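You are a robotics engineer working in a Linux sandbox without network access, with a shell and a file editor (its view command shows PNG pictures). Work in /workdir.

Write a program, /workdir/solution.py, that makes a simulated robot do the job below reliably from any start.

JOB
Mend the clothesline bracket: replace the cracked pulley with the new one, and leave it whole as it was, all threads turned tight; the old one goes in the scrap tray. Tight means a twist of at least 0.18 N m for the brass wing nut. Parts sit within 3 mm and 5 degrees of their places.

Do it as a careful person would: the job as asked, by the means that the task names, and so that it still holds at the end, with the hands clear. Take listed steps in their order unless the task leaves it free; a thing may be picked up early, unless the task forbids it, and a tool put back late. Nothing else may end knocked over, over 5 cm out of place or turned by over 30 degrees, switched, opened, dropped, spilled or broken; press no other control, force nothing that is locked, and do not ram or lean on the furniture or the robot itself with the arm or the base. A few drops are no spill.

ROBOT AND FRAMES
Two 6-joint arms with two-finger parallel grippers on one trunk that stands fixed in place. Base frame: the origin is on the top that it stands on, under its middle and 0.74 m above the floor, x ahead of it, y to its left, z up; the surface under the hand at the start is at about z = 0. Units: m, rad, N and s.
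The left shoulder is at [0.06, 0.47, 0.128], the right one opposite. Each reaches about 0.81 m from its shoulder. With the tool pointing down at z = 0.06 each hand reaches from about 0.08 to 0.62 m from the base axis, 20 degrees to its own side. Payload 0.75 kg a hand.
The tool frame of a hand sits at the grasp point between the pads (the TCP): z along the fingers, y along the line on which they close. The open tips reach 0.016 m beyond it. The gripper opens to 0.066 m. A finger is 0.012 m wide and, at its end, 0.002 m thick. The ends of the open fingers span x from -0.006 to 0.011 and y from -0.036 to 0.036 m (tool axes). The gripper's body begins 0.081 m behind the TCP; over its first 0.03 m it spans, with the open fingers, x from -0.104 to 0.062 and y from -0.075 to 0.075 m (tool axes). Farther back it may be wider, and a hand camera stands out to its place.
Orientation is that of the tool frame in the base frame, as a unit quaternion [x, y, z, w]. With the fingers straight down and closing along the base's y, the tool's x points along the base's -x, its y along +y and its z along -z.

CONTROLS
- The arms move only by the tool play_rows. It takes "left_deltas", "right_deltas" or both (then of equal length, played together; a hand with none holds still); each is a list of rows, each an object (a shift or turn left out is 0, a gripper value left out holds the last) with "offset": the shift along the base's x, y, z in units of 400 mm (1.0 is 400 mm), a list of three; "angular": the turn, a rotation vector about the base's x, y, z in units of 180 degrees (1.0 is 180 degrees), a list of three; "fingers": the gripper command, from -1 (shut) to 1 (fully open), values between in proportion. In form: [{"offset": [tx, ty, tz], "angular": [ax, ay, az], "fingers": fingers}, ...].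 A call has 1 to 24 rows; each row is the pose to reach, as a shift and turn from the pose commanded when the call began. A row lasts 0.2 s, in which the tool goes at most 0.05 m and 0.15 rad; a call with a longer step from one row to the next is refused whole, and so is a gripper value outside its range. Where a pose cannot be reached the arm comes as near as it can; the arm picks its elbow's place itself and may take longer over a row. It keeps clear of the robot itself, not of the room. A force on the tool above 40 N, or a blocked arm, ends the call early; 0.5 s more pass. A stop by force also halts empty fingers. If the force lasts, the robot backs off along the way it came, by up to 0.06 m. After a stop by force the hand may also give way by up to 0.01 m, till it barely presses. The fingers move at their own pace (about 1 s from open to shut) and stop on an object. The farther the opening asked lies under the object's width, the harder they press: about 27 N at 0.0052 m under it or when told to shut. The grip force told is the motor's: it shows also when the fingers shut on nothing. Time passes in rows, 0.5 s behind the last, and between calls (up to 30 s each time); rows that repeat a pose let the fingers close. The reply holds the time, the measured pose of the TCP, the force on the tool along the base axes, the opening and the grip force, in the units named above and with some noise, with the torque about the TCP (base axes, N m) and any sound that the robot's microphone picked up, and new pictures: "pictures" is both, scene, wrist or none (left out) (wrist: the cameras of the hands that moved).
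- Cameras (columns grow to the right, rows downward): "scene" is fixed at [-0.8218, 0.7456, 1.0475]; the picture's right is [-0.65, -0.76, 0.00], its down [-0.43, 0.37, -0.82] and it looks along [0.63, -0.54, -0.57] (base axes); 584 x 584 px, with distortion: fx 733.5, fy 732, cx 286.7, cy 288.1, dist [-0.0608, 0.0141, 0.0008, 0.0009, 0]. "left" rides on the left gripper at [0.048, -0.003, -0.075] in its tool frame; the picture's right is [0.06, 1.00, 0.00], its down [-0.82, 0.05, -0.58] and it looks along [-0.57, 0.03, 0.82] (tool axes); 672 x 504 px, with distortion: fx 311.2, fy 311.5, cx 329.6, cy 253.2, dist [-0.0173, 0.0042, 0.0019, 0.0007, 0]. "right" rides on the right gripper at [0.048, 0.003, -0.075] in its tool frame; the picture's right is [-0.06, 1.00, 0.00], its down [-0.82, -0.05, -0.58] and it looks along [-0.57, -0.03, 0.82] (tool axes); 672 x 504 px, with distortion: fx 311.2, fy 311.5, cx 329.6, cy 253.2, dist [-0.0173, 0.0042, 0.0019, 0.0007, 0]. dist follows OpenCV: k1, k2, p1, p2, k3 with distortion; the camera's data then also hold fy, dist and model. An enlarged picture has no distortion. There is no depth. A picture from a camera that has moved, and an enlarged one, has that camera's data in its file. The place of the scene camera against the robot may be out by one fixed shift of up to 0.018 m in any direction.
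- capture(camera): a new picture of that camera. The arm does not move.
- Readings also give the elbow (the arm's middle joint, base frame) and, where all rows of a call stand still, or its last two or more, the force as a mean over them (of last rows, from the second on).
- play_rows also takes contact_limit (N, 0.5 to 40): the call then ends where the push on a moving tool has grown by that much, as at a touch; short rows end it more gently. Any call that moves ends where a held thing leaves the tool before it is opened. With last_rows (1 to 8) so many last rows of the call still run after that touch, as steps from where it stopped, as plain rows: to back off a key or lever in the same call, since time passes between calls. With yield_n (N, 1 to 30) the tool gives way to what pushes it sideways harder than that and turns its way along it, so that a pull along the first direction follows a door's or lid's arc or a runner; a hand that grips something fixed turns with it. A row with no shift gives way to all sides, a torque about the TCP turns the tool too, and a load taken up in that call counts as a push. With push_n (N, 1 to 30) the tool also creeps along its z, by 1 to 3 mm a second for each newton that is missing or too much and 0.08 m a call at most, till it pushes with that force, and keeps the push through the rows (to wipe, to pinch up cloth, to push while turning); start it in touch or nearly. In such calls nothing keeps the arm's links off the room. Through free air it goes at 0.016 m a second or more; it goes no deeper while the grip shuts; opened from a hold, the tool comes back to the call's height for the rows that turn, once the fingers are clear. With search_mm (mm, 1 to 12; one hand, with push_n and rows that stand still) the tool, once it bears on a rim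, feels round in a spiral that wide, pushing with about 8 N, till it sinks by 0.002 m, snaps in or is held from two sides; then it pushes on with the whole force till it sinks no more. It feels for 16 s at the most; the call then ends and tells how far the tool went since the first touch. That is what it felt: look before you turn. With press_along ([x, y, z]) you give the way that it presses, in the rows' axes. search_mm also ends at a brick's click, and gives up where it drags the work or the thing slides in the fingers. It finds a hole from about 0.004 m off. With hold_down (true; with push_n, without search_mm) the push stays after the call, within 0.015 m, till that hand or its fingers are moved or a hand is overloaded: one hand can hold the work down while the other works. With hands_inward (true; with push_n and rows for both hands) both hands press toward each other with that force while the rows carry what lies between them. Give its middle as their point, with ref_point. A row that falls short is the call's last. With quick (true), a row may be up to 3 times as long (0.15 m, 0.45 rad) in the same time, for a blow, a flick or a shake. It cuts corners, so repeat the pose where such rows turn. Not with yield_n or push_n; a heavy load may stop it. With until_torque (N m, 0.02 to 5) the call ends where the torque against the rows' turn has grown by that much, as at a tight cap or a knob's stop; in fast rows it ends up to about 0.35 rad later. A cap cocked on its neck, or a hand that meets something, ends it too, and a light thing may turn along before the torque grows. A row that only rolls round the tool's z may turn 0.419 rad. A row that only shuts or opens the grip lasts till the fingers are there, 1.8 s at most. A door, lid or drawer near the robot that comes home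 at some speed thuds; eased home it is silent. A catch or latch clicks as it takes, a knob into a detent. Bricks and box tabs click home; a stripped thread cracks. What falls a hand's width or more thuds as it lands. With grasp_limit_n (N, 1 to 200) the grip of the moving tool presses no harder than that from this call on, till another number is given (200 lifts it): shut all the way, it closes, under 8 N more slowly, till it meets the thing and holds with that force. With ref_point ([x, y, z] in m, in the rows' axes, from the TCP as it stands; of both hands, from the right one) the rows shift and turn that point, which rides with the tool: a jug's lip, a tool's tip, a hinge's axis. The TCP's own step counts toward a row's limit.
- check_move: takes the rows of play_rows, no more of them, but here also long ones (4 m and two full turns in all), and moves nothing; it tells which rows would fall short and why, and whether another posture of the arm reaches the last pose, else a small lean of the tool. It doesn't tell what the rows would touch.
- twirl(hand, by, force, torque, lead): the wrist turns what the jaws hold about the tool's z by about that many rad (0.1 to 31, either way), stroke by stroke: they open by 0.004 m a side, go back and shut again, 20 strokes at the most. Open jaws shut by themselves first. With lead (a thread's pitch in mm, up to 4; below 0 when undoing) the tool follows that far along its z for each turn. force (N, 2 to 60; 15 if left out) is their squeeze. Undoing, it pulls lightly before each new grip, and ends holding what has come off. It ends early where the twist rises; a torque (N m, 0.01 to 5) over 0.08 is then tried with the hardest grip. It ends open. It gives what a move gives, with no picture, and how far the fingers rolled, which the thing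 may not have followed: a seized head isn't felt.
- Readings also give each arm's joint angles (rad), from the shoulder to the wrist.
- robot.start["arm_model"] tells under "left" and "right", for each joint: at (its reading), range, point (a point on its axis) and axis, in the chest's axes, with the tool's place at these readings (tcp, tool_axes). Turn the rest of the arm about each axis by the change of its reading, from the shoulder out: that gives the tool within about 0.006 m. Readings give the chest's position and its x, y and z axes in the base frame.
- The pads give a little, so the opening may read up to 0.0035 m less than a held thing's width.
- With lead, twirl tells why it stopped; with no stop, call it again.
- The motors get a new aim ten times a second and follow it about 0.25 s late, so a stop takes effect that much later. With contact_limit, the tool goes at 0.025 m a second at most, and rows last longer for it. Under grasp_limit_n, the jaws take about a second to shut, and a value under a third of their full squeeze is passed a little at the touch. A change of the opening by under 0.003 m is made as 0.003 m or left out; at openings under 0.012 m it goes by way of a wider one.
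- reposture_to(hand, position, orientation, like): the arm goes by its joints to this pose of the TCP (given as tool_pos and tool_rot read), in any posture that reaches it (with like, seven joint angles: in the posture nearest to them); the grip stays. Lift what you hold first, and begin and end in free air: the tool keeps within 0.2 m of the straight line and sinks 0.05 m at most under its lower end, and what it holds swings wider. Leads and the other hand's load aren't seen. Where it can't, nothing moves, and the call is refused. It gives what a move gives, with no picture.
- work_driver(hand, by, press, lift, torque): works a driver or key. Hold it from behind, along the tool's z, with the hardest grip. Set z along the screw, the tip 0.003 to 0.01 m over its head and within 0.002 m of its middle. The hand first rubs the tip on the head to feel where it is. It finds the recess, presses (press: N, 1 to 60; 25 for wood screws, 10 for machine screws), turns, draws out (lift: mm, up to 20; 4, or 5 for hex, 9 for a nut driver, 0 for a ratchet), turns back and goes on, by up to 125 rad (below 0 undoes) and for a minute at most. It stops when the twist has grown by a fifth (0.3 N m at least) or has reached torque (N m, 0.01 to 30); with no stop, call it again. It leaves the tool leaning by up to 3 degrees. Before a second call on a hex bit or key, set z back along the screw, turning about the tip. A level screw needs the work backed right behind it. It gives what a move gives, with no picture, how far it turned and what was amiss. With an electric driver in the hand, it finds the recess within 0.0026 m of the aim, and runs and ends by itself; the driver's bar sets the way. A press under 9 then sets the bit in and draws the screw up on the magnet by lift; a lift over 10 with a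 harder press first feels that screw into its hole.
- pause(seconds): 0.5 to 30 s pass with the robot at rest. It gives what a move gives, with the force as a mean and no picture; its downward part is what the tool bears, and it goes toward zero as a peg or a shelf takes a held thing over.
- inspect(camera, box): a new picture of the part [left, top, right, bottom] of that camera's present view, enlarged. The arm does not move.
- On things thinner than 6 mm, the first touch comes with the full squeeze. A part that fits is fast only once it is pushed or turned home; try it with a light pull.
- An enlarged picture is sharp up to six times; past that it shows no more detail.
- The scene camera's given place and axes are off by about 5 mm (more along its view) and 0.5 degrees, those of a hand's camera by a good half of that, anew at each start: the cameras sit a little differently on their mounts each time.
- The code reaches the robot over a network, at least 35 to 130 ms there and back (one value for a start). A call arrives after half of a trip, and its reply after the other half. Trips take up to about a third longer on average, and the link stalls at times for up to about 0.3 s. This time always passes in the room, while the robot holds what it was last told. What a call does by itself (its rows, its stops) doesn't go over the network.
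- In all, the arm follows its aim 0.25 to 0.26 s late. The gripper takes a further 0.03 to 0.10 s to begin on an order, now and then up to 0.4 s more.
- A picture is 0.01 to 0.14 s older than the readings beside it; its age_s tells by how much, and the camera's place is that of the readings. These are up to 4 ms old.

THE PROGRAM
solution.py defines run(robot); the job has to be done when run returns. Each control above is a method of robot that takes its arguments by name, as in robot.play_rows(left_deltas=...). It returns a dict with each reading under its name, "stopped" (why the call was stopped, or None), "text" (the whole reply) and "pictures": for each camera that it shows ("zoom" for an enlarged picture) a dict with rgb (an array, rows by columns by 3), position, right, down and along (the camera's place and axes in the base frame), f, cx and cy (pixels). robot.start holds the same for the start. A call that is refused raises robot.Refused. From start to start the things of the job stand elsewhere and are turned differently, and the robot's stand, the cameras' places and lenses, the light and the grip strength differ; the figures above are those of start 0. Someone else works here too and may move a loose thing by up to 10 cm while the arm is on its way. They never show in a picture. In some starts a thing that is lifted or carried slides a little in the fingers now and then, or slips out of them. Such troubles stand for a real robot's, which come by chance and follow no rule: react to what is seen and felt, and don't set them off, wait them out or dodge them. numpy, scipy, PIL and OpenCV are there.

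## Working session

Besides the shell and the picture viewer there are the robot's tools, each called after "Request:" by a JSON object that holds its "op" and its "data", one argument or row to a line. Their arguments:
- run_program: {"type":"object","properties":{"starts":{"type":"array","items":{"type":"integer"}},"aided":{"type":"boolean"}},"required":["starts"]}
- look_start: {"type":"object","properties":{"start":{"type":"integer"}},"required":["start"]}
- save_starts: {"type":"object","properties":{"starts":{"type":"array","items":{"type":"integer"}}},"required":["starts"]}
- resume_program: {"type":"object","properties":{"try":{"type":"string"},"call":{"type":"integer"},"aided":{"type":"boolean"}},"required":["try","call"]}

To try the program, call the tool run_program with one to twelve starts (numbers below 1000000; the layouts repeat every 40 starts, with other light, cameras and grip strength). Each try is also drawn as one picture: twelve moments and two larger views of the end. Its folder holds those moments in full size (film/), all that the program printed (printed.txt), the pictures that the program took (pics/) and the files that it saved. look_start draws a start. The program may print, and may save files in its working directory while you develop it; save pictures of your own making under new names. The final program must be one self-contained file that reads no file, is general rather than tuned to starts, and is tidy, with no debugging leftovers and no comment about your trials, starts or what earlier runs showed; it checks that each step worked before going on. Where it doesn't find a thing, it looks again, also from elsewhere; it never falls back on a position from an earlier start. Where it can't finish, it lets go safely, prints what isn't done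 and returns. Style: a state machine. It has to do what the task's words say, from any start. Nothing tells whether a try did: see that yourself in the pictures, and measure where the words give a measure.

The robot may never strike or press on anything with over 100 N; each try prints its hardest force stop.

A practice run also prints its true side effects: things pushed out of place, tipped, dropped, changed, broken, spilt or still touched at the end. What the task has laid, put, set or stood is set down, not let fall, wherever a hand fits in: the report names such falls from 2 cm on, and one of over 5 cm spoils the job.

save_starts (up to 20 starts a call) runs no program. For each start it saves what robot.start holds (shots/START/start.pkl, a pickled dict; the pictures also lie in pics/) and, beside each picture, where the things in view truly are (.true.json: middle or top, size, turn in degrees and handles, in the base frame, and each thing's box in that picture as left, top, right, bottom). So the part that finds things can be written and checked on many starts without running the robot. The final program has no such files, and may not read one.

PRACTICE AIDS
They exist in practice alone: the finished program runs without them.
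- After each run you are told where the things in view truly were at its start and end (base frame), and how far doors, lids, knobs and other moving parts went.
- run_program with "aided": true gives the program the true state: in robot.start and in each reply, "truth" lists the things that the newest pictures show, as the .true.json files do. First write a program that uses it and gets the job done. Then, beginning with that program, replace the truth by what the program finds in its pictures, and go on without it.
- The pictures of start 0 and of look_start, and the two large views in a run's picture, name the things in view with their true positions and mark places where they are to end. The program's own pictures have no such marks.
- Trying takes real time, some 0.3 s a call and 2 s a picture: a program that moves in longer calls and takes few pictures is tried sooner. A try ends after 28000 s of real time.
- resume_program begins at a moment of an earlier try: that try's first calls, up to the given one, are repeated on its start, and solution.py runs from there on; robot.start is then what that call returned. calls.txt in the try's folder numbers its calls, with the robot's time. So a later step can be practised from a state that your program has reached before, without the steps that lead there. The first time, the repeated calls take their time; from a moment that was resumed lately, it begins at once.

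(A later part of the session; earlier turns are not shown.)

```bash
cd /workdir/dev; cat src/30_arm.py src/40_room.py
```

```text
# ---------------------------------------------------------------- arms

class Trouble(Exception):
    """A step did not go as planned."""


class Arm:
    """One arm.  Its poses are the best guess of the true ones: the readings plus the slack.

    The slack is six joint offsets and a shift of the base; sightings of the bracket update it.
    """

    JOINTS = [0, 1, 3, 4, 5, 6]
    SHAKE = np.array([1, 1.5, -1.3, 1, 1, 1]) * 0.014

    def __init__(self, robot, side):
        self.robot, self.side = robot, side
        model, chest = robot.start['arm_model'][side], np.array(robot.start['chest position'])
        self.rest = np.array(model['at'])[self.JOINTS]
        self.limits = np.array(model['range'])[self.JOINTS]
        self.pivots = np.array(model['point'])[self.JOINTS] + chest
        self.axes = np.array(model['axis'])[self.JOINTS]
        self.axes /= np.linalg.norm(self.axes, axis=1, keepdims=True)
        self.rest_pose = frame(Rotation.from_matrix(np.array(model['tool_axes']).T).as_matrix(), model['tcp'] + chest)
        self.shoulder = self.pivots[1]
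        self.outward = np.sign(self.shoulder[1])
        self.slack, self.aligned_at = np.zeros(9), self.rest
        self.load = None
        self.read(robot.start)
        self.aim = self.joints
        self.listed_mount = inverse(self.chain(self.joints)[0]) @ camera_pose(robot.start['pictures'][side])
        self.mount, self.gains = self.listed_mount, np.ones(3)

    def chain(self, joints):
        """The tool's pose as the robot would read it, and its Jacobian."""
        pose, pivots, axes = np.eye(4), np.empty((6, 3)), np.empty((6, 3))
        for k, (pivot, axis, angle) in enumerate(zip(self.pivots, self.axes, joints - self.rest)):
            pivots[k], axes[k], rotation = apply(pose, pivot), pose[:3, :3] @ axis, turn(axis * angle)
            pose = pose @ frame(rotation, pivot - rotation @ pivot)
        pose = pose @ self.rest_pose
        return pose, np.vstack([np.cross(axes, pose[:3, 3] - pivots).T, axes.T])

    def solve(self, goal, joints):
        """Joint angles near the given ones at which the tool reads goal, and what is left over."""
        for _ in range(25):
            pose, jacobian = self.chain(joints)
            error = gap(goal, pose)
            if abs(error).max() < 1e-5:
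                break
            step = np.linalg.solve(jacobian.T @ jacobian + 1e-6 * np.eye(6), jacobian.T @ error)
            joints = joints + step * min(1, 0.5 / abs(step).max())
        return joints, abs(error).max()

    def where(self, joints, change=0.0):
        slack = self.slack + change
        return shifted(self.chain(joints + slack[:6])[0], slack[6:])

    @property
    def pose(self):
        return self.where(self.joints)

    def joints_for(self, pose, near=None, margin=0.02):
        """Joint angles that put the tool at pose, or None if there are none within the limits."""
        seed = (self.rest if near is None else near).copy()
        seed[2] = max(seed[2], 0.3)
        if near is None:
            old, new = (np.arctan2(*(p[:3, 3] - self.shoulder)[1::-1]) for p in (self.rest_pose, pose))
            seed[0] += wrap(new - old) * self.axes[0, 2]
            now, jacobian = self.chain(seed)
            seed[5] += wrap(yaw_of(pose) - yaw_of(now)) * np.sign(jacobian[5, 5])
        joints, error = self.solve(shifted(pose, -self.slack[6:]), seed + self.slack[:6])
        joints = joints - self.slack[:6]
        if near is None:
            joints[5] = wrap(joints[5])
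        within = (joints > self.limits[:, 0] + margin).all() and (joints < self.limits[:, 1] - margin).all()
        return joints if error < 1e-4 and within else None

    def must_reach(self, pose, near):
        joints = self.joints_for(pose, near)
        if joints is None:
            raise Trouble(f'the {self.side} hand cannot reach {pose[:3, 3].round(3)}')
        return joints

    def strain(self, pose):
        """How awkward the pose is for this arm: 0 at an easy reach, 1 when stretched or folded."""
        reach = np.linalg.norm(pose[:3, 3] - 0.2 * pose[:3, 2] - self.shoulder)
        return ((reach - 0.38) / 0.19) ** 4 if reach < 0.585 else np.inf

    def between(self, start, end, step):
        """Poses on the straight line between two postures, each with joint angles close to it."""
        a, b = self.where(start)[:3, 3], self.where(end)[:3, 3]
        turning = sum(np.linalg.norm(gap(self.where(start + (end - start) * (k + 1) / 4),
                                         self.where(start + (end - start) * k / 4))[3:]) for k in range(4))
        count = int(max(np.linalg.norm(b - a) / step, turning / 0.11)) + 1
        for share in np.arange(1, count + 1) / count:
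            joints = start + share * (end - start)
            yield frame(self.where(joints)[:3, :3], a + share * (b - a)), joints

    def line(self, start, end, step):
        return [self.solve(shifted(pose, -self.slack[6:]), joints + self.slack[:6])[0] - self.slack[:6]
                for pose, joints in self.between(start, end, step)]

    def overhead(self, joints):
        """A few postures on the way from the present one to another, well above the table."""
        lifted = np.array([0, -0.25, 0, 0, 0, 0])
        return [self.aim + (joints - self.aim) * share + lifted * np.sin(np.pi * share) for share in np.linspace(0.125, 1, 8)]

    def rows(self, path):
        start, rows, last = self.chain(self.aim)[0], [], np.zeros(3)
        for joints in path:
            change = gap(self.chain(joints)[0], start)
            axis = change[3:] / max(np.linalg.norm(change[3:]), 1e-9)
            last = change[3:] + axis * 2 * np.pi * round(axis @ (last - change[3:]) / (2 * np.pi))
            rows.append({'offset': (change[:3] / 0.4).tolist(), 'angular': (last / np.pi).tolist()})
        return rows

    def accepts(self, path, alone=False):
        """Whether the robot could follow the path without meeting itself; alone: once the other arm has made way."""
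        picks = np.unique(np.linspace(0, len(path) - 1, 24).round().astype(int))
        try:
            reply = self.robot.check_move(**{self.side + '_deltas': self.rows([path[k] for k in picks])})
        except self.robot.Refused:
            return False
        return 'fall short' not in reply['text'] or alone and 'it does with the' in reply['text']

    def read(self, reply):
        reading = frame(Rotation.from_quat(reply[self.side + '_tool_rot']).as_matrix(), reply[self.side + '_tool_pos'])
        self.joints = self.solve(reading, np.array(reply[self.side + '_joint angles'])[self.JOINTS])[0]
        self.width = reply[self.side + '_width']
        self.force, self.torque = np.array(reply[self.side + '_force']), np.array(reply[self.side + '_torque'])

    def play(self, path, opening=None, **options):
        """Go through the joint angles in path.  Gives False if one of the options ended it early."""
        for first in range(0, len(path), 24):
            rows = self.rows(path[first:first + 24])
            if opening is not None:
                rows = [dict(row, fingers=opening / 0.033 - 1) for row in rows]
            width, reply = self.width, self.robot.play_rows(**{self.side + '_deltas': rows}, **options)
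            self.read(reply)
            stop, goal = reply['stopped'] or '', path[first:first + 24][-1]
            short = 'out of reach' in reply['text']
            self.aim = self.joints if stop or short or 'push_n' in options else goal
            if self.load and ('left the tool' in stop or self.width < width - 0.004):
                raise Trouble(f'the {self.load.name} slipped in the fingers')
            if short and abs(goal - self.joints).max() > 0.2 or stop and not options:
                raise Trouble(f'the {self.side} arm fell short: {stop or "out of reach"}')
            if stop:
                return False
        return True

    def glide(self, pose, step=0.012, **options):
        return self.play(self.line(self.aim, self.must_reach(pose, self.aim), step), **options)

    def shift(self, shift, step=0.012, **options):
        return self.glide(shifted(self.where(self.aim), shift), step, **options)

    def settle(self, pose, tolerance=0.0012):
        """Come to rest at pose.  A fading shake frees the joints from their friction."""
        goal = self.must_reach(pose, self.aim)
        for trust in (0.9, 0.6, 0.6):
            self.play(self.line(self.aim, goal, 0.012) + [goal + self.SHAKE * (1 - k / 12) * (-1) ** k for k in range(13)])
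            self.aim = self.aim + trust * (self.joints - self.aim)
            if np.linalg.norm(gap(pose, self.pose)[:3]) < tolerance:
                break

    def fingers(self, opening):
        self.play([self.aim] * 2, opening)

    def let_go(self, opening):
        self.load = None
        self.fingers(opening)

    def relax(self):
        """Take the load off a hand that bears on something: a stop on contact resets its aim."""
        self.shift(-0.006 * UP, 0.001, contact_limit=1)

    def seek(self):
        """Press straight down and feel round in a spiral till the held thing sinks."""
        if self.play([self.aim] * 2, push_n=8, press_along=[0, 0, -1], search_mm=5):
            self.relax()

    def rise(self, height):
        """Go up; a stretched arm draws in as it does."""
        pose = shifted(self.where(self.aim), UP * height)
        inward = (self.shoulder - pose[:3, 3]) * [0.06, 0.06, 0]
        self.glide(shifted(pose, inward * (self.strain(pose) == np.inf)))

    def twist(self, pivot, angle, rise=0.0, **options):
        """Turn the hand about the upright line through pivot, anticlockwise from above."""
        start, path, count = self.where(self.aim), [self.aim], int(abs(angle) / 0.135) + 1
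        for share in np.arange(1, count + 1) / count:
            path.append(self.must_reach(shifted(spun(start, pivot, angle * share), UP * rise * share), path[-1]))
        return self.play(path[1:], **options)

    def rolled(self, joints, angle):
        """The joint angles with the wrist alone turned, anticlockwise from above."""
        return joints + np.r_[np.zeros(5), angle * np.sign(self.chain(joints)[1][5, 5])]

    def roll(self, angle):
        count = int(abs(angle) / 0.4) + 1
        self.play([self.rolled(self.aim, angle * k / count) for k in range(1, count + 1)])

    def capture(self):
        return self.robot.capture(camera=self.side)['pictures'][self.side]

    def view(self, picture=None):
        picture = picture or self.capture()
        view = View(picture, self.gains)
        view.arm, view.width = self, self.width
        view.joints = self.solve(camera_pose(picture) @ inverse(self.listed_mount), self.joints)[0]
        return view

    def align_camera(self, picture):
        """Find where the camera truly sits, from the outline of the open fingers."""
        view, body = View(picture, self.gains), fingers_body(self.width)
        view.pose = self.listed_mount
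        fit = view.fit(body, lambda x: view.pose @ inverse(moved(view.pose, x)), np.diag([0.003] * 3 + [0.005] * 3),
                       view.match(body, np.eye(4), 40, True)[1], True, (12, 8, 4, 2, 2))
        if fit.support > 0.7:
            self.mount = moved(self.listed_mount, fit.values)
        return fit.support > 0.7


# ---------------------------------------------------------------- the room

class Thing:
    """A loose thing.  Its place is 'seat', 'table', 'tray', 'hand', 'astray' (on the bracket) or None (unknown)."""

    def __init__(self, name, kind, seat=None, place=None):
        self.name, self.kind, self.seat, self.place = name, kind, seat, place
        self.pose = None        # in the room, as last seen
        self.in_hand = None     # in the tool's axes, while it is held
        self.tight = place == 'seat'

    def seen_at(self, pose):
        """All things look alike after half a turn, so take the way round that is nearer to the last one."""
        flipped = self.pose is not None and abs(yaw_from(self.pose, pose)) > np.pi / 2
        self.pose = pose @ at(yaw=np.pi * flipped)


class Room:
    """What is known about the table and the things on it."""

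    CELL, CORNER, CELLS = 0.005, np.array([-0.35, -0.7]), (220, 280)

    def __init__(self, arms):
        self.arms, self.bracket = arms, None
        # The covariance of the bracket's x, y and yaw and of both arms' slack.
        self.doubt = np.diag(np.square([0.03, 0.03, 0.1] + 2 * [0.03, 0.03, 0.03, 0.04, 0.04, 0.04, 0.002, 0.002, 0.002]))
        self.nuts = [Thing('wing nut', NUT, at(x, 0, 0.088), 'seat') for x in (-0.09, 0.09)]
        self.bar = Thing('keeper bar', BAR, at(z=0.078), 'seat')
        self.old = Thing('cracked pulley', pulley_kind('cream'), at(z=0.059), 'seat')
        self.new = Thing('new pulley', pulley_kind('green'), at(z=0.059))
        self.tray = Thing('scrap tray', TRAY)
        self.things = self.nuts + [self.bar, self.old, self.new, self.tray]
        self.free = np.zeros(self.CELLS, bool)
        self.margin = np.ones(self.CELLS)

    def seat_of(self, thing):
        return self.bracket @ thing.seat

    def lying(self, without=()):
        return [thing for thing in self.things
                if thing.place not in (None, 'hand') and thing.pose is not None and thing not in without]

    def furnish(self, view, without=(), bracket=True):
        """Tell the view where its camera is and what else is in sight."""
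        arm = view.arm
        view.tool = arm.where(view.joints)
        view.pose = view.tool @ arm.mount
        view.below = [(thing.kind.body, thing.pose) for thing in self.lying(without)]
        if bracket and self.bracket is not None:
            view.below.append((BRACKET.body, self.bracket))
        view.above = [(fingers_body(view.width), view.tool)]
        if arm.load and arm.load not in without:
            view.above.append((arm.load.kind.body, view.tool @ arm.load.in_hand))

    def assembly(self):
        """The bracket with the pulley and bar that sit on it, as one body."""
        seated = [thing for thing in (self.old, self.new, self.bar) if thing.place == 'seat']
        parts = [part._replace(points=apply(thing.seat, part.points), weight=part.weight * (part.colour != 'cream'))
                 for thing in seated for part in thing.kind.body]
        return BRACKET.body + parts, seated

    def put_bracket(self, pose):
        for thing in self.things:
            if thing.place == 'seat':
                thing.pose = pose @ (thing.seat if self.bracket is None else inverse(self.bracket) @ thing.pose)
        self.bracket = pose

    def find_bracket(self, views):
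        """Look for two green pulleys with the bar between them, and take the clearest sighting."""
        body, sightings = self.assembly()[0], []
        for view in views:
            self.furnish(view)
            spots = [point for point, area in view.blobs('green', 0.07) if 2e-4 < area < 5e-3 and np.hypot(*point[:2]) < 0.6]
            guesses = [at(*(a + b)[:2] / 2, 0, np.arctan2(*(a - b)[1::-1]) + error) for a, b in itertools.combinations(spots, 2)
                       if 0.14 < np.linalg.norm(a - b) < 0.24 for error in (-0.2, -0.1, 0, 0.1, 0.2)]
            sightings.append(self.sight(view, body, guesses, 30, (0.02, 0.02, 0.02, 0.04, 0.04, 0.1)))
        quality, pose = max(sightings, key=lambda sighting: sighting[0])
        if quality < 80 or abs(pose[2, 3]) > 0.04:
            return False
        self.put_bracket(at(*apply(pose, 0.08 * UP)[:2], 0, yaw_of(pose)))
        aligned = [view for view in views if self.align(view)]
        # The steel arm is longer at the end that bears the wall plate.
        votes = 0
        for view, end in itertools.product(aligned, (-1, 1)):
            self.furnish(view)
            pixels = view.pixels(apply(inverse(view.pose) @ self.bracket, box(np.arange(170, 181, 2) * end, (-5, 0, 5), (56,))))
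            votes += end * (view.inside(pixels) & (sample(view.shows['grey'].view(np.uint8), pixels[None])[0] > 0)).sum()
        if votes < 0:
            self.put_bracket(self.bracket @ at(yaw=np.pi))
        return True

    def align(self, view):
        """Update the arms' slack and the bracket's pose from what the view shows of the bracket."""
        arm, (body, seated) = view.arm, self.assembly()
        self.furnish(view, seated, bracket=False)
        first = 3 + 9 * self.arms.index(arm)
        drift = np.zeros(len(self.doubt))
        drift[first:first + 6] = 0.003 + 0.015 * min(np.linalg.norm((view.joints - arm.aligned_at) * [1, 1, 1, 1, 1, 0.2]), 1)
        spread = np.linalg.cholesky(self.doubt + np.diag(drift ** 2))

        def bracket(x):
            return moved(self.bracket, np.r_[x[:2], 0, 0, 0, x[2]])

        def seen(x):
            return view.tool @ inverse(arm.where(view.joints, x[first:first + 9])) @ bracket(x)
        score, match = view.match(body, self.bracket, 50)
        for start in [match] * int(score > 0.15) + [None]:
            fit = view.fit(body, seen, spread, start)
            if fit.support > 0.65 and fit.edges > 40 and np.linalg.norm(np.linalg.solve(spread, fit.values)) < 6:
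                self.put_bracket(bracket(fit.values))
                self.doubt, arm.aligned_at = fit.spread @ fit.spread.T, view.joints
                for each, change in zip(self.arms, fit.values[3:].reshape(2, 9)):
                    each.slack = each.slack + change
                return True
        return False

    @staticmethod
    def trace(view, body, pose, spread):
        """Fit the body's outline from that pose.  Gives the fit's quality (0 if it fails) and pose."""
        fit = view.fit(body, lambda x: moved(pose, x), np.diag(spread))
        return fit.edges * fit.support ** 3 * (fit.support > 0.65 and fit.edges > 15), moved(pose, fit.values)

    def sight(self, view, body, guesses, reach, spread):
        """Slide the guesses to where they match, and trace the body from the most promising ones."""
        matches = sorted((view.match(body, guess, reach) for guess in guesses), key=lambda match: -match[0])
        if body is BAR.body and matches:
            # Only its ends tell where the bar lies lengthwise, and they may be far from the guess.
            matches = sorted((view.match(body, matches[0][1] @ at(x), reach) for x in np.arange(-0.12, 0.13, 0.02)),
                             key=lambda match: -match[0])
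        traces = [self.trace(view, body, pose, spread) for score, pose in matches[:4] if score > max(0.2, 0.7 * matches[0][0])]
        return max(traces, key=lambda trace: trace[0], default=(0, None))

    def follow(self, view, thing):
        """Look for a thing where it was last seen, and close by."""
        self.furnish(view, [thing])
        body, last, spread = thing.kind.body, level(thing.pose), (0.01, 0.01, 0.004, 0.02, 0.02, 0.3)
        pinned = thing is self.bar and thing.place == 'seat'
        if pinned:
            last, spread = frame(last[:3, :3], self.seat_of(thing)[:3, 3]), (0.001, 0.001, 0.002, 0.01, 0.01, 0.02)
        quality, pose = self.trace(view, body, last, spread)
        for yaws, reach in [] if pinned else ((angles(2, np.pi) if thing is self.tray else [0], 40), (thing.kind.yaws, 80)):
            other = self.sight(view, body, [last @ at(yaw=yaw) for yaw in yaws], reach, spread)
            if other[0] > 1.25 * quality:
                quality, pose = other
            if quality:
                break
        if quality:
            thing.seen_at(pose)
        return quality > 0

    def search(self, views, thing):
        """Look for a thing anywhere on the table, and take its clearest sighting."""
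        colour = next(part.colour for part in thing.kind.body if part.colour)
        size, best, found = np.prod(np.ptp(thing.kind.points, axis=0)[:2]), 0, None
        for view in views:
            self.furnish(view, [thing])
            spots = [(abs(np.log(area / size)), point) for point, area in view.blobs(colour, thing.kind.height / 2)
                     if 0.12 * size < area < 2.5 * size and np.hypot(*point[:2]) < 0.62]
            for _, point in sorted(spots, key=lambda spot: spot[0])[:8]:
                guesses = [at(*point[:2], 0, yaw) for yaw in thing.kind.yaws]
                quality, pose = self.sight(view, thing.kind.body, guesses, 60, (0.02, 0.02, 0.008, 0.03, 0.03, 0.3))
                if quality > best and abs(pose[2, 3]) < 0.03 and self.on_wood(view, thing, pose):
                    best, found = quality, at(*pose[:2, 3], 0, yaw_of(pose))
        if best:
            thing.seen_at(found)
            thing.place = 'table'
        return best > 0

    @staticmethod
    def on_wood(view, thing, pose):
        """Whether the table or known things show round the thing, as they do not round a printed one."""
        strokes, numbers = view.paint(thing.kind.body, pose)
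        own = np.array([stroke.own for stroke in strokes] + [False])[numbers]
        ring = (cv2.dilate(own.view(np.uint8), np.ones((21, 21))) > 0) & ~own
        return ring.any() and (view.shows['wood'] | (numbers >= 0))[ring].mean() > 0.5

    def measure_hold(self, view, thing):
        """Find how the thing sits in the fingers."""
        self.furnish(view, [thing])
        spread = np.diag([0.004, 0.0007, 0.004, 0.02, 0.15, 0.3 if thing.kind is NUT else 0.03])
        for tilt in (0, -0.35, 0.35, -0.7, 0.7):
            pad = at(z=0.012)
            guess = pad @ turned(y=tilt) @ inverse(pad) @ thing.in_hand
            start = view.match(thing.kind.body, view.tool @ guess, 30, True)[1] if thing.kind is not BAR else None
            fit = view.fit(thing.kind.body, lambda x: view.tool @ moved(guess, x), spread, start, True, (14, 8, 5, 3, 2))
            if fit.support > 0.65 and fit.edges > 25:
                thing.in_hand = moved(guess, fit.values)
                return True
        return False

    def cells(self):
        return np.dstack([np.moveaxis(np.indices(self.CELLS), 0, -1) * self.CELL + self.CORNER, np.zeros(self.CELLS)])

    def map_table(self, views):
        """Mark where bare table was seen.  Anything else that is not a known thing is an obstacle."""
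        cells = self.cells()
        for view in views:
            self.furnish(view)
            points = apply(inverse(view.pose), cells)
            pixels, wood = view.pixels(points), view.shows['wood'] & (view.paint()[1] < 0)
            seen = (points[..., 2] > 0) & view.inside(pixels) & (sample(wood.view(np.uint8), np.clip(pixels, 0, 2000)) > 0)
            self.free |= ndimage.binary_opening(seen, iterations=2)
        known = self.distances(cells.reshape(-1, 1, 3) + 0.02 * UP, unknown=False).min(axis=1).reshape(self.CELLS) < 0.035
        if self.tray.pose is not None:
            known |= np.linalg.norm(cells - self.tray.pose[:3, 3], axis=2) < 0.05
        patches = ndimage.label(ndimage.binary_closing(self.free | known, iterations=2))[0]
        low = patches == np.bincount(patches[patches > 0]).argmax()
        self.margin = (ndimage.distance_transform_edt(low) - ndimage.distance_transform_edt(~low)) * self.CELL

    def lookup(self, grid, points):
        index = np.clip(np.round((points[..., :2] - self.CORNER) / self.CELL).astype(int), 0, np.subtract(self.CELLS, 1))
        return grid[index[..., 0], index[..., 1]]

    def distances(self, points, without=(), unknown=True):
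        """For each cloud of points, how near it comes to each obstacle."""
        obstacles = [(POLE, np.eye(4))] + [(thing.kind.solids, thing.pose) for thing in self.lying(without)]
        if self.bracket is not None:
            obstacles.append((BRACKET.solids, self.bracket))
        columns = []
        for solids, pose in obstacles:
            local = apply(inverse(pose), points.reshape(-1, 3)).astype(np.float32).T
            gaps = [(faces[:, :3].astype(np.float32) @ local + faces[:, 3:].astype(np.float32)).max(axis=0) for faces in solids]
            columns.append(np.min(gaps, axis=0).reshape(len(points), -1).min(axis=1))
        if unknown:
            # What was not seen as table may rise steeply, up to the height of a standing leaflet.
            z = points[..., 2]
            columns.append(np.maximum(self.lookup(self.margin, points) + (z - 0.01) / 3, z - 0.27).min(axis=1))
        return np.array(columns).T
```

```bash
cd /workdir/dev; cat src/50_plan.py
```

```text
# ---------------------------------------------------------------- planning

# A hand's pose at a thing, and the way (a unit vector) along which it comes and goes.
Move = namedtuple('Move', 'cost arm pose way')
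NO_MOVE = Move(np.inf, None, None, None)
HOVER = 0.075
COLUMN = disc(28, range(0, 127, 14), corners=16)      # the space that a pulley sweeps on its way down


def crowding(distances):
    """What it costs to come that near to the obstacles (the last axis)."""
    cost = 3 * (np.clip(1 - distances / 0.025, 0, None) ** 2 + np.clip(1 - distances / 0.005, 0, None) ** 2).sum(axis=-1)
    return np.where(distances.min(axis=-1) < -0.003, np.inf, cost)


class Planner:
    """Chooses hands, grasps, free spots and routes."""

    def __init__(self, room):
        self.room = room

    def best(self, options, clouds, without):
        """The cheapest of the moves that the robot can make.  clouds(move) is the space that one sweeps."""
        options = [move._replace(cost=move.cost + max(move.arm.strain(shifted(move.pose, move.way * step)) for step in (0, HOVER)))
                   for move in options]
        options = sorted((move for move in options if move.cost < np.inf), key=lambda move: move.cost)[:160]
        if not options:
            return NO_MOVE
        costs = crowding(self.room.distances(np.array([clouds(move) for move in options]), without))
        costs += [move.cost for move in options]
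        refusals = 0
        for k in np.argsort(costs):
            _, arm, pose, way = options[k]
            if costs[k] == np.inf or refusals == 12:
                break
            low = arm.joints_for(pose, None, 0.1)
            high = None if low is None else arm.joints_for(shifted(pose, way * HOVER), low, 0.06)
            if high is not None:
                if arm.accepts(arm.overhead(high) + arm.line(high, low, 0.02), True):
                    return options[k]._replace(cost=costs[k])
                refusals += 1
        return NO_MOVE

    def pick(self, arm, thing, grasps):
        """The best of the grasps, coming from above or along the leaning fingers."""
        hand, loose = hand_points(thing.kind.opening), thing.place != 'seat'

        def clouds(move):
            return np.vstack([apply(move.pose, hand) + move.way * step for step in (0, 0.02, 0.045, HOVER)]
                             + [apply(thing.pose, thing.kind.points) + move.way * step for step in (0.015, 0.03, 0.045, 0.06) if loose])
        options = []
        for pose in (thing.pose @ grasp for grasp in grasps):
            lean = np.pi - tilt_of(pose)
            cost = 2 * lean + 0.05 * abs(yaw_from(arm.pose, pose))
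            options += [Move(cost, arm, pose, way) for way in [UP] + [-pose[:3, 2]] * int(loose and lean > 0.1)]
        return self.best(options, clouds, [thing])

    def drag(self, arm, tray, shift):
        """The best pinch on the tray's wall for drawing it by shift."""
        hand = hand_points(TRAY.opening)
        options = [Move(0, arm, tray.pose @ grasp, UP) for grasp in TRAY.grasps[0]]
        return self.best(options, lambda move: np.vstack([apply(move.pose, hand) + UP * step + shift * share
                                                          for step in (0, 0.03, HOVER) for share in (0, 1)]), [tray])

    def put(self, arm, thing, in_hand, goals):
        """The best hand pose that brings the held thing to one of the goals, given as (cost, pose)."""
        hand, count = hand_points(thing.kind.opening), len(thing.kind.grasps[0])
        seated = any(goal[2, 3] > 0.05 for _, goal in goals)
        points = hand if seated else np.vstack([hand, apply(in_hand, thing.kind.points)])
        options = [Move(cost, arm, goal @ at(yaw=yaw) @ inverse(in_hand), UP) for cost, goal in goals for yaw in angles(count)]
        options = [move._replace(cost=move.cost + 0.1 * abs(yaw_from(arm.pose, move.pose))) for move in options]
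        return self.best(options, lambda move: np.vstack([apply(move.pose, points) + UP * step
                                                          for step in (0, 0.02, 0.045, HOVER)]), [thing])

    def transfer(self, thing, goals):
        """The best pick from which the same hand can go on to a goal, or else the best pick of all."""
        picks = sorted(((self.pick(arm, thing, grasps), grasps[0]) for arm in self.room.arms for grasps in thing.kind.grasps),
                       key=lambda entry: entry[0].cost)
        best, least = picks[0][0], picks[0][0].cost + 12
        for move, grasp in picks:
            if goals and move.cost < least:
                total = move.cost + self.put(move.arm, thing, inverse(grasp), goals).cost
                if total < least:
                    best, least = move, total
        return best

    def spots(self, thing, near, arms):
        """Free places on the table for the thing, as (cost, pose): near a pose, and within the arms' reach."""
        room, steps = self.room, np.arange(-0.3, 0.31, 0.02)
        yaws = yaw_of(room.bracket) + angles(4)[:max(4 // len(thing.kind.grasps[0]), 1)]
        poses = [at(near[0, 3] + x, near[1, 3] + y, 0, yaw) for x in steps for y in steps for yaw in yaws]
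        points = np.array([apply(pose, thing.kind.points) for pose in poses])
        space = np.minimum(room.distances(points, [thing], unknown=False).min(axis=1), room.lookup(room.margin, points).min(axis=1) - 0.02)
        costs = [3 * apart(pose, near) + 100 * max(0.05 - clear, 0) + sum(arm.strain(pose @ grasp_at(0, 0)) for arm in arms)
                 if clear > 0.02 and pose[0, 3] > 0.06 and room.lookup(room.free, pose[:3, 3]) else np.inf
                 for pose, clear in zip(poses, space)]
        return [(costs[k], poses[k]) for k in np.argsort(costs)[:6 * len(yaws) + 4] if costs[k] < np.inf]

    def seats(self, thing):
        """The ways in which a thing fits its seat, as (cost, pose).  The bar should go back as it was."""
        yaws = angles(6, np.pi) if thing.kind is NUT else angles(2) if thing.kind is BAR else [0]
        return [(yaw * (thing.kind is BAR), self.room.seat_of(thing) @ at(yaw=yaw)) for yaw in yaws]

    def tray_spots(self):
        """The places in the tray that are most open from above, as (cost, pose)."""
        room = self.room
        poses = [level(room.tray.pose) @ at(x, y, 0.004) for x in np.linspace(-0.021, 0.021, 7) for y in np.linspace(-0.016, 0.016, 5)]
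        costs = crowding(room.distances(np.array([apply(pose, COLUMN) for pose in poses]), [room.old])) / 2
        return [(costs[k], poses[k]) for k in np.argsort(costs)[:6] if costs[k] < np.inf]

    def headroom(self, tray):
        """The space beside a pulley that comes down near the middle of a tray with that pose."""
        poses = [level(tray) @ at(x, y) for x in (-0.01, 0, 0.01) for y in (-0.006, 0, 0.006)]
        return self.room.distances(np.array([apply(pose, COLUMN) for pose in poses]), self.room.things, False).min(axis=1).max()

    def strokes(self, nut, last):
        """The hand's pose in the middle of the half turn in which it works the nut on its stud.

        The last stroke of tightening is shorter, and begins along the nut's wings.
        """
        seat, hand = self.room.seat_of(nut), hand_points(NUT.opening)
        yaws = yaw_from(seat, nut.pose) + 0.2 + angles(2) if last else angles(48)
        phases = [0, -0.8, -1.65] if last else [0, 0.8, 1.65, 0.8, 0, -0.8, -1.65]
        options = [(arm, seat @ grasp_at(HUB, yaw)) for arm in self.room.arms for yaw in yaws]
        sweep = np.vstack([apply(turned(z=-phase), hand) for phase in np.linspace(-1.7, max(phases) + 0.05, 9)])
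        costs = crowding(self.room.distances(np.array([apply(pose, sweep) for _, pose in options]), [nut]))
        costs += [arm.strain(pose) + 0.05 * abs(wrap(2 * yaw_of(inverse(seat) @ pose) + np.pi)) for arm, pose in options]
        for k in np.argsort(costs):
            arm, pose = options[k]
            joints = arm.joints_for(pose, None, 0.1) if costs[k] < np.inf else None
            high = None if joints is None else arm.joints_for(shifted(pose, UP * HOVER), joints, 0.06)
            if high is not None:
                rolls = [arm.rolled(joints, phase) for phase in phases]
                if abs(np.array(rolls)[:, 5]).max() < arm.limits[5, 1] - 0.08 and arm.accepts(arm.overhead(high) + rolls, True):
                    return Move(costs[k], arm, pose, UP)
        return NO_MOVE

    def route(self, arm, pose):
        """The joint angles at the corners of a clear way to the pose: up, across and down."""
        end, start = arm.joints_for(pose), arm.where(arm.aim)
        if end is None:
            raise Trouble(f'the {arm.side} hand cannot reach {pose[:3, 3].round(3)}')
        points = hand_points(max(arm.width, 0.05))
        if arm.load:
            points = np.vstack([points, apply(arm.load.in_hand, arm.load.kind.points)])
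        routes, least = [], np.inf
        heights = np.unique(np.maximum(np.arange(0.06, 0.34, 0.03), min(start[2, 3], pose[2, 3])))
        for cost, height, bow in sorted((3 * height + 4 * bow, height, bow) for height in heights for bow in (0, 0.07, 0.14)):
            if cost > least + 0.5:
                break
            a, b = (shifted(p, UP * max(height - p[2, 3], 0)) for p in (start, pose))
            stops = [arm.joints_for(a, arm.aim), arm.joints_for(b, end)]
            if bow and not any(stop is None for stop in stops):
                middle, joints = (a[:3, 3] + b[:3, 3]) / 2, (stops[0] + stops[1]) / 2
                away = middle * [1, 1, 0] + [0.02, 0, 0]
                stops.insert(1, arm.joints_for(frame(arm.where(joints)[:3, :3], middle + bow * away / np.linalg.norm(away)), joints))
            if any(stop is None for stop in stops):
                continue
            swept = np.vstack([apply(p, points) for leg in zip(stops, stops[1:]) for p, _ in arm.between(*leg, 0.025)])
            distances = np.r_[self.room.distances(swept[None])[0], swept[:, 2].min()]
            routes.append((cost + crowding(distances - 0.008), stops + [end]))
            least = min(least, routes[-1][0])
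        for cost, stops in sorted(routes, key=lambda route: route[0])[:6]:
            if cost < np.inf and arm.accepts([q for leg in zip([arm.aim] + stops, stops) for q in arm.line(*leg, 0.04)]):
                return stops
        raise Trouble(f'the {arm.side} hand has no clear way to {pose[:3, 3].round(3)}')
```

```bash
cd /workdir/dev; cat src/60_job.py
```

```text
# ---------------------------------------------------------------- the job

class Job:
    """The state machine.  Each state is a method that returns the next state."""

    # Where a hand looks from, at a height that clears everything: x, distance to its own side, yaw, lean.
    LOOKOUTS = [(0.34, 0.2, 0, 0), (0.27, 0.17, 0, 0), (0.19, 0.17, 0, 0), (0.11, 0.17, 0, 0),
                (0.06, 0.2, 1.57, 0), (0.06, 0.2, 3.07, 0), (0.03, 0.2, 3.07, -0.3)]
    HIGH = 0.3
    FIRM, TIGHT = 0.25, 0.36        # twists above the free-running reading: the least and the aim (0.18 N m is asked for)

    def __init__(self, robot):
        self.robot = robot
        self.arms = [Arm(robot, 'left'), Arm(robot, 'right')]
        self.room = Room(self.arms)
        self.plan = Planner(self.room)
        self.thing = None           # what the present state works on
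        self.troubles = Counter()
        self.idle_twist = {arm: [] for arm in self.arms}
        self.tray_drawn = self.checked = False

    def run(self):
        state = self.survey
        for _ in range(150):
            try:
                state = state()
            except (Trouble, self.robot.Refused) as trouble:
                print(f'{state.__name__}: {trouble}')
                self.troubles[state.__name__, self.thing] += 1
                state = self.recover if max(self.troubles.values()) <= 8 else None
            if state is None:
                break
        self.finish()

    # ---- states

    def survey(self):
        """Align the cameras, then find the bracket, the tray, the new pulley and the free table."""
        room, views = self.room, []
        for arm in self.arms:
            arm.play(arm.line(arm.aim, arm.must_reach(self.home(arm), None), 0.04), 0.066)
        for arm in self.arms:
            shots = [arm.capture()]
            shift = -0.03 * self.troubles['survey', None]
            for x, y, yaw, lean in self.LOOKOUTS + [(0.15, 0.25, 1.57, 0), (0.25, 0.4, 0, 0)]:
                pose = hand_down(x + shift * (x > 0.1), y * arm.outward, self.HIGH, -yaw * arm.outward, lean)
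                arm.play(arm.line(arm.aim, arm.must_reach(pose, None), 0.04))
                if len(shots) <= len(self.LOOKOUTS):
                    shots.append(arm.capture())
            arm.gains = white_balance(shots[:5])
            if not any(arm.align_camera(shot) for shot in shots):
                raise Trouble(f'the {arm.side} camera does not show its fingers')
            views += [arm.view(shot) for shot in shots]
        if room.bracket is None and not room.find_bracket(views):
            raise Trouble('the bracket is not in sight')
        for thing in (room.tray, room.new):
            room.search(views, thing)
        room.map_table(views)
        return self.decide

    def decide(self):
        """Choose the next step from where the things are."""
        room = self.room
        to_swap = room.old.place == 'seat' or room.new.place != 'seat'
        steps = [(self.find, thing, thing.place is None) for thing in reversed(room.things)]
        steps += [(self.lay_aside, thing, thing.place == 'astray') for thing in room.nuts]
        steps += [(self.unscrew, nut, nut.place == 'seat' and (to_swap or room.bar.place != 'seat')) for nut in room.nuts]
        steps += [(self.lay_aside, room.bar, room.bar.place == 'astray' or to_swap and room.bar.place == 'seat'),
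                  (self.scrap, room.old, room.old.place != 'tray'),
                  (self.mount, room.new, room.new.place != 'seat'),
                  (self.mount, room.bar, room.bar.place != 'seat')]
        steps += [(self.mount, nut, nut.place != 'seat') for nut in room.nuts]
        steps += [(self.tighten, nut, not nut.tight) for nut in room.nuts]
        for state, self.thing, due in steps + [(self.inspect, None, not self.checked)]:
            if due:
                print(state.__name__, self.thing.name if self.thing else '')
                return state
        return None

    def find(self):
        """Look round for a thing that is not where it was, nearest places first."""
        room, thing = self.room, self.thing
        last = room.bracket if thing.pose is None else thing.pose
        points = [(x, y) for x in (-0.04, 0.07, 0.18, 0.29, 0.37) for y in np.arange(-0.36, 0.37, 0.18)]
        for point in [last[:2, 3]] + sorted(points, key=lambda point: apart(at(*point), last)):
            view = self.look_at(at(*point), 0.2 + 0.02 * (self.troubles['find', thing] % 3))
            if view and (thing.pose is not None and room.follow(view, thing) or room.search([view], thing)):
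                self.classify(thing)
                return self.decide
        raise Trouble(f'the {thing.name} is not in sight')

    def unscrew(self):
        nut = self.thing
        work = self.begin_strokes(nut)
        arm = work.arm
        for stroke in range(40):
            self.grip_nut(work, nut, 1)
            nut.tight, before = False, arm.pose
            arm.twist(nut.pose[:3, 3], np.pi / 2 - self.phase(work), 0.0005)
            nut.pose = nut.pose @ at(yaw=yaw_from(before, arm.pose))
            if (stroke >= 12 or self.offset(nut)[2] > 0.004) and self.comes_off(arm):
                self.lift(arm, nut, UP, 0.03)
                self.set_aside(arm, nut)
                return self.decide
            arm.fingers(NUT.opening)
        raise Trouble('the wing nut does not come off')

    def lay_aside(self):
        arm = self.pick(self.thing, [])
        if arm:
            self.set_aside(arm, self.thing)
        return self.decide

    def scrap(self):
        """Put the cracked pulley in the tray."""
        room, old = self.room, self.thing
        if self.plan.headroom(room.tray.pose) < 0.008 and not self.tray_drawn and self.troubles['free_tray', room.tray] < 2:
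            self.thing = room.tray
            return self.free_tray
        arm = self.pick(old, self.plan.tray_spots())
        for _ in range(4 if arm else 0):
            move = self.plan.put(arm, old, old.in_hand, self.plan.tray_spots())
            if move is NO_MOVE or move.cost > 40:
                self.set_aside(arm, old, self.arms)
                break
            before = room.tray.pose
            self.travel(arm, shifted(move.pose, UP * (HOVER + 0.02)))
            view = self.look(arm)
            if not room.follow(view, room.tray) and not room.search([view], room.tray):
                self.set_aside(arm, old)
                room.tray.place = None
                break
            if apart(before, room.tray.pose) < 0.004 and abs(yaw_from(before, room.tray.pose)) < 0.1:
                self.set_down(arm, old, move.pose @ old.in_hand)
                break
        else:
            if arm:
                raise Trouble('the scrap tray does not stay in its place')
        return self.decide

    def free_tray(self):
        """Draw the tray a little way out from under the bracket."""
        room, tray = self.room, self.thing
        options = []
        for way, length in itertools.product(angles(16), (0.012, 0.02, 0.028, 0.036)):
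            shift = length * at(yaw=way)[:3, 0]
            pose = shifted(tray.pose, shift)
            if room.distances(apply(pose, TRAY.points)[None], [tray]).min() > 0.006:
                options.append((length - 3 * min(self.plan.headroom(pose), 0.016), shift))
        for _, shift in sorted(options, key=lambda option: option[0])[:6]:
            move = min((self.plan.drag(arm, tray, shift) for arm in self.arms), key=lambda move: move.cost)
            if move is not NO_MOVE:
                if self.close_on(move, tray):
                    self.tray_drawn = True
                    move.arm.settle(shifted(move.arm.pose, shift), 0.003)
                    self.release(move.arm, tray, 'table')
                return self.decide
        raise Trouble('the scrap tray cannot be drawn into the open')

    def mount(self):
        """Put the new pulley on its axle, the bar on its studs or a wing nut on its stud."""
        room, thing = self.room, self.thing
        arm = self.pick(thing, self.plan.seats(thing))
        if arm:
            move = self.plan.put(arm, thing, thing.in_hand, self.plan.seats(thing))
            if move is NO_MOVE:
                self.set_aside(arm, thing, self.arms)
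            else:
                self.thread(arm, thing, move.pose, *{room.new: (0.027, 0), room.bar: (0.0245, 0)}.get(thing, (0.0145, 0.0065)))
                self.release(arm, thing, 'seat')
        return self.decide

    def tighten(self):
        nut, bears = self.thing, False
        work = self.begin_strokes(nut)
        for _ in range(24):
            arm = work.arm
            self.grip_nut(work, nut, -1)
            height, before = self.offset(nut)[2], arm.pose
            twist = self.drive(work, nut, 0.004 * (height > 0.0045))
            nut.pose = nut.pose @ at(yaw=yaw_from(before, arm.pose))
            arm.fingers(NUT.opening)
            if twist > (self.FIRM if bears else self.TIGHT):
                arm.rise(0.055)
                nut.tight = True
                return self.decide if height < 0.003 else self.unscrew
            if twist > 0.1 and not bears:
                arm.rise(0.055)
                self.refind(arm, nut)
                work, bears = self.begin_strokes(nut, True) or self.begin_strokes(nut), True
        raise Trouble('the wing nut does not come tight')

    def inspect(self):
        """See once more that everything is where it belongs."""
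        room = self.room
        for thing in room.nuts + [room.bar, room.tray, room.old]:
            view = self.look_at(thing.pose, thing.pose[2, 3] + 0.13)
            if view and not room.follow(view, thing):
                thing.place = None
            elif view:
                self.classify(thing)
        self.checked = all(thing.place == 'seat' for thing in room.nuts + [room.bar]) and room.old.place == 'tray'
        return self.decide

    def recover(self):
        """Get both hands free and clear, and forget the place of the loose thing that gave trouble."""
        for arm in self.arms:
            thing = arm.load
            if thing and arm.width > 0.001:
                self.thing = thing
                arm.rise(0.03)
                self.set_aside(arm, thing)
                continue
            if thing:
                thing.pose, thing.place = arm.pose @ thing.in_hand, None
            if arm.pose[2, 3] < 0.15:
                arm.let_go(self.thing.kind.opening if self.thing else 0.066)
                arm.rise(0.05)
            arm.load = None
        if self.thing and self.thing.place in ('table', 'astray'):
            self.thing.place = None
        return self.survey if not self.room.free.any() else self.decide

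    def finish(self):
        room = self.room
        for arm in self.arms:
            try:
                if arm.load:
                    self.set_aside(arm, arm.load)
                if room.free.any():
                    self.travel(arm, self.home(arm))
            except (Trouble, self.robot.Refused) as trouble:
                print(f'finish: {trouble}')
        undone = [f'the {thing.name} is not in its place' for thing in room.nuts + [room.bar, room.new] if thing.place != 'seat']
        undone += ['a wing nut is not tight' for nut in room.nuts if not nut.tight]
        undone += ['the cracked pulley is not in the scrap tray'] * (room.old.place != 'tray')
        print('Not done: ' + '; '.join(undone) if undone else 'Done: the bracket is mended.')

    # ---- steps that the states share

    def home(self, arm):
        return hand_down(0.25, 0.4 * arm.outward, self.HIGH)

    def travel(self, arm, pose, opening=None):
        """Take the hand to the pose, with the other one out of the way."""
        for other in self.arms:
            if other is not arm and apart(other.pose, self.home(other)) > 0.05:
                self.fly(other, self.home(other), None)
        self.fly(arm, pose, opening)

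    def fly(self, arm, pose, opening):
        for stop in self.plan.route(arm, pose):
            if abs(stop - arm.aim).max() > 0.003:
                arm.play(arm.line(arm.aim, stop, 0.03), opening)
        if opening and abs(arm.width - opening) > 0.002:
            arm.fingers(opening)

    def look(self, arm):
        view = arm.view()
        self.room.align(view)
        self.room.furnish(view)
        return view

    def look_at(self, pose, height):
        """A view from above the pose, or None if no hand gets there."""
        hand = hand_points(0.066)
        options = [Move(0.1 * abs(wrap(yaw)) + 2 * abs(lean) + 0.5 * apart(arm.pose, pose), arm,
                        hand_down(*pose[:2, 3], 0, yaw, lean) @ at(z=-height), UP * 0.1)
                   for arm in self.arms for yaw in angles(8) for lean in (0, -0.4, 0.4)]
        move = self.plan.best(options, lambda move: apply(move.pose, hand), [])
        if move is NO_MOVE:
            return None
        self.travel(move.arm, move.pose, 0.066)
        return self.look(move.arm)

    def refind(self, arm, thing):
        """Look for the thing under the hand.  Gives how far it is from where it was thought to be."""
        view = self.look(arm)
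        before = thing.pose
        if not self.room.follow(view, thing) and (thing.place == 'seat' or not self.room.search([view], thing)):
            thing.place = None
            raise Trouble(f'the {thing.name} is not where it was')
        return apart(before, thing.pose) + 0.02 * abs(yaw_from(before, thing.pose))

    def close_on(self, move, thing):
        """Bring the fingers round the thing by sight and shut them.  Gives False if it has moved."""
        arm = move.arm
        grasp = inverse(thing.pose) @ move.pose
        self.travel(arm, shifted(move.pose, move.way * HOVER), thing.kind.opening)
        if self.refind(arm, thing) > 0.008:
            return False
        arm.settle(shifted(thing.pose @ grasp, move.way * (thing.kind.height + 0.008)), 0.002)
        if self.refind(arm, thing) > 0.008:
            arm.shift(move.way * 0.05)
            return False
        for _ in range(3):
            arm.settle(thing.pose @ grasp)
            self.refind(arm, thing)
            if np.linalg.norm(gap(thing.pose @ grasp, arm.pose)[:3]) < 0.002:
                break
        self.shut(arm, thing)
        return True

    @staticmethod
    def shut(arm, thing):
        thing.in_hand = inverse(arm.pose) @ thing.pose
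        arm.fingers(0.0)
        if not -0.0045 < arm.width - thing.kind.width < 0.003:
            raise Trouble(f'the fingers missed the {thing.name} (opening {arm.width:.4f})')

    def lift(self, arm, thing, way, length):
        arm.load, thing.place = thing, 'hand'
        if not arm.shift(way * length, 0.006, contact_limit=22):
            arm.load = thing.place = None
            raise Trouble(f'the {thing.name} does not come free')
        thing.tight = False
        self.room.measure_hold(arm.view(), thing)

    def watch_load(self, arm):
        """Look at the held thing and at the bracket.  Gives the thing's offset from its seat."""
        view, thing = self.look(arm), arm.load
        if not self.room.measure_hold(view, thing):
            raise Trouble(f'the {thing.name} does not show in the fingers')
        thing.pose = view.tool @ thing.in_hand
        return self.offset(thing)

    def pick(self, thing, goals):
        """Pick the thing up, if possible with a hand that can go on to a goal.  Gives that arm or None."""
        move = self.plan.transfer(thing, goals)
        if move is NO_MOVE:
            raise Trouble(f'no hand can get at the {thing.name}')
        if not self.close_on(move, thing):
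            return None
        self.lift(move.arm, thing, move.way, 0.05)
        return move.arm

    def set_aside(self, arm, thing, arms=None):
        """Lay the held thing on a free part of the table that the given arms reach."""
        move = self.plan.put(arm, thing, thing.in_hand, self.plan.spots(thing, arm.pose, arms or [arm]))
        if move is NO_MOVE:
            raise Trouble(f'there is no room for the {thing.name}')
        goal = move.pose @ thing.in_hand
        self.travel(arm, shifted(move.pose, UP * 0.05))
        self.set_down(arm, thing, goal)

    def set_down(self, arm, thing, goal):
        self.room.measure_hold(self.look(arm), thing)
        for height in (0.034, 0.004):
            arm.settle(shifted(goal, UP * height) @ inverse(thing.in_hand), 0.002)
        arm.shift(-0.008 * UP, 0.003)
        self.release(arm, thing, 'table')

    def thread(self, arm, thing, pose, length, rest):
        """Lower the held thing over a pin of that length, till it is rest above its seat."""
        room = self.room
        hover = thing.seat @ at(z=length + 0.006, yaw=yaw_from(room.seat_of(thing), pose @ thing.in_hand))
        self.travel(arm, shifted(pose, UP * (length + 0.03)))
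        self.watch_load(arm)
        for attempt in range(5):
            for _ in range(4):
                arm.settle(room.bracket @ hover @ inverse(thing.in_hand), 0.0008)
                offset = self.watch_load(arm)
                if np.hypot(*offset[:2]) < 0.001:
                    break
            # Seeking by feel would turn a wing nut in the fingers, so that is steered in by sight first.
            if thing.kind is NUT and attempt < 3:
                offset = self.steer_in(arm, offset, length, rest)
            else:
                for _ in range(2):
                    arm.seek()
                    offset = self.watch_load(arm)
                    if offset[2] < rest + 0.004 or np.hypot(*offset[:2]) > 0.004:
                        break
            if np.hypot(*offset[:2]) < 0.006 and offset[2] < rest + 0.004 and tilt_of(thing.pose) < 0.2:
                return
            arm.shift(UP * (length + 0.015 - offset[2]), 0.006)
            if np.pi - tilt_of(thing.in_hand) > 0.25 and thing.kind is NUT:
                break
        raise Trouble(f'the {thing.name} does not go on')

    def steer_in(self, arm, offset, length, rest):
        """Rest the held thing lightly on the pin's tip, nudge it to the middle till it sinks, and follow it down."""
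        arm.shift(UP * (length - 0.006 - offset[2]), 0.002)
        for _ in range(10):
            offset = self.watch_load(arm)
            aside = np.hypot(*offset[:2])
            if offset[2] < rest + 0.002 or aside > 0.005:
                break
            if offset[2] < length - 0.002 and aside < 0.0015:
                arm.shift(UP * (rest - offset[2]) / 1.5, 0.002)
            else:
                arm.shift(-offset * [1, 1, 0] * max(1, 0.001 / aside) - 0.0004 * UP)
        return offset

    def release(self, arm, thing, place):
        """Open the fingers, rise, and see where the thing has stayed."""
        arm.relax()
        thing.pose, thing.place = arm.pose @ thing.in_hand, place
        arm.let_go(thing.kind.opening)
        arm.rise(0.055)
        self.refind(arm, thing)
        self.classify(thing)

    def offset(self, thing):
        return thing.pose[:3, 3] - self.room.seat_of(thing)[:3, 3]

    def classify(self, thing):
        """Tell from a thing's pose whether it is on its seat, in the tray or just lying there."""
        room = self.room
        if thing is room.tray:
            thing.place = 'table'
            return
        offset, in_tray = self.offset(thing), (inverse(room.tray.pose) @ thing.pose)[:3, 3]
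        if np.hypot(*offset[:2]) < 0.008 and -0.008 < offset[2] < (0.012 if thing.kind is NUT else 0.006):
            thing.place = 'seat'
        elif thing is room.old and (abs(in_tray) < [0.032, 0.028, 0.012]).all():
            thing.place = 'tray'
        else:
            thing.place = 'table' if thing.pose[2, 3] < 0.025 else 'astray'

    def begin_strokes(self, nut, last=False):
        """Take a hand over the nut.  Gives the plan of its strokes, or None if there is none for the last one."""
        work = self.plan.strokes(nut, last)
        if work is NO_MOVE:
            if last:
                return None
            raise Trouble('no hand can work the wing nut')
        self.travel(work.arm, shifted(work.pose, UP * HOVER), NUT.opening)
        self.refind(work.arm, nut)
        return work

    @staticmethod
    def phase(work):
        """How far the hand is turned from the middle of its stroke."""
        return yaw_from(work.pose, work.arm.where(work.arm.aim))

    def grip_nut(self, work, nut, sense):
        """Take the nut by its hub, along its wings, early in a stroke of that sense."""
        arm = work.arm
        for attempt in range(5):
            start = sense * max(wrap(sense * yaw_from(work.pose, nut.pose) + 0.45, np.pi) - 0.45, -np.pi / 2 - 0.08)
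            pose = at(*nut.pose[:3, 3]) @ grasp_at(HUB + max(-self.offset(nut)[2], 0), yaw_of(work.pose) + np.pi + start)
            error, roll = apply(inverse(arm.pose), pose[:3, 3]), start - self.phase(work)
            if attempt and (abs(error) < [0.0015, 0.002, 0.0015]).all() and abs(roll) < 0.2:
                break
            if abs(roll) > 0.3:
                if error[2] < 0.02:
                    arm.shift(0.028 * UP, 0.03)
                arm.roll(roll)
            arm.settle(shifted(pose, UP * 0.026 * (error[2] > 0.04)))
            self.refind(arm, nut)
        self.shut(arm, nut)

    @staticmethod
    def comes_off(arm):
        """Pull lightly on the held nut.  If its thread still holds it, the hand goes back."""
        start, height = arm.where(arm.aim), arm.pose[2, 3]
        for step in (0.007, 0.004, 0.004, 0.004, 0.004):
            arm.shift(step * UP)
            if arm.force[2] < -8:
                break
            if arm.pose[2, 3] - height > 0.007:
                return True
        arm.glide(start)
        return False

    def drive(self, work, nut, push):
        """Screw the nut down to the end of the stroke, or till it is tight.  Gives the twist that it bears.

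        The hand aims deeper by push while it turns, to start the thread.
        """
        arm, pivot, idle, twists = work.arm, nut.pose[:3, 3], self.idle_twist[work.arm], [0.0, 0.0]
        if push:
            arm.shift(-push * UP)
        while (left := np.pi / 2 + self.phase(work)) > 0.06 and np.mean(twists[-2:]) < self.TIGHT and len(twists) < 50:
            if len(twists) % 16 != 2:
                arm.twist(pivot, -0.06)
            elif arm.twist(pivot, -left, -0.0005 * left / np.pi, until_torque=0.1):
                idle.append(arm.torque[2])
            twists.append(arm.torque[2] - (np.median(idle[-5:]) if idle else 0.15))
        if push:
            arm.shift(push * UP)
        return np.mean(twists[-2:])


def run(robot):
    Job(robot).run()
```

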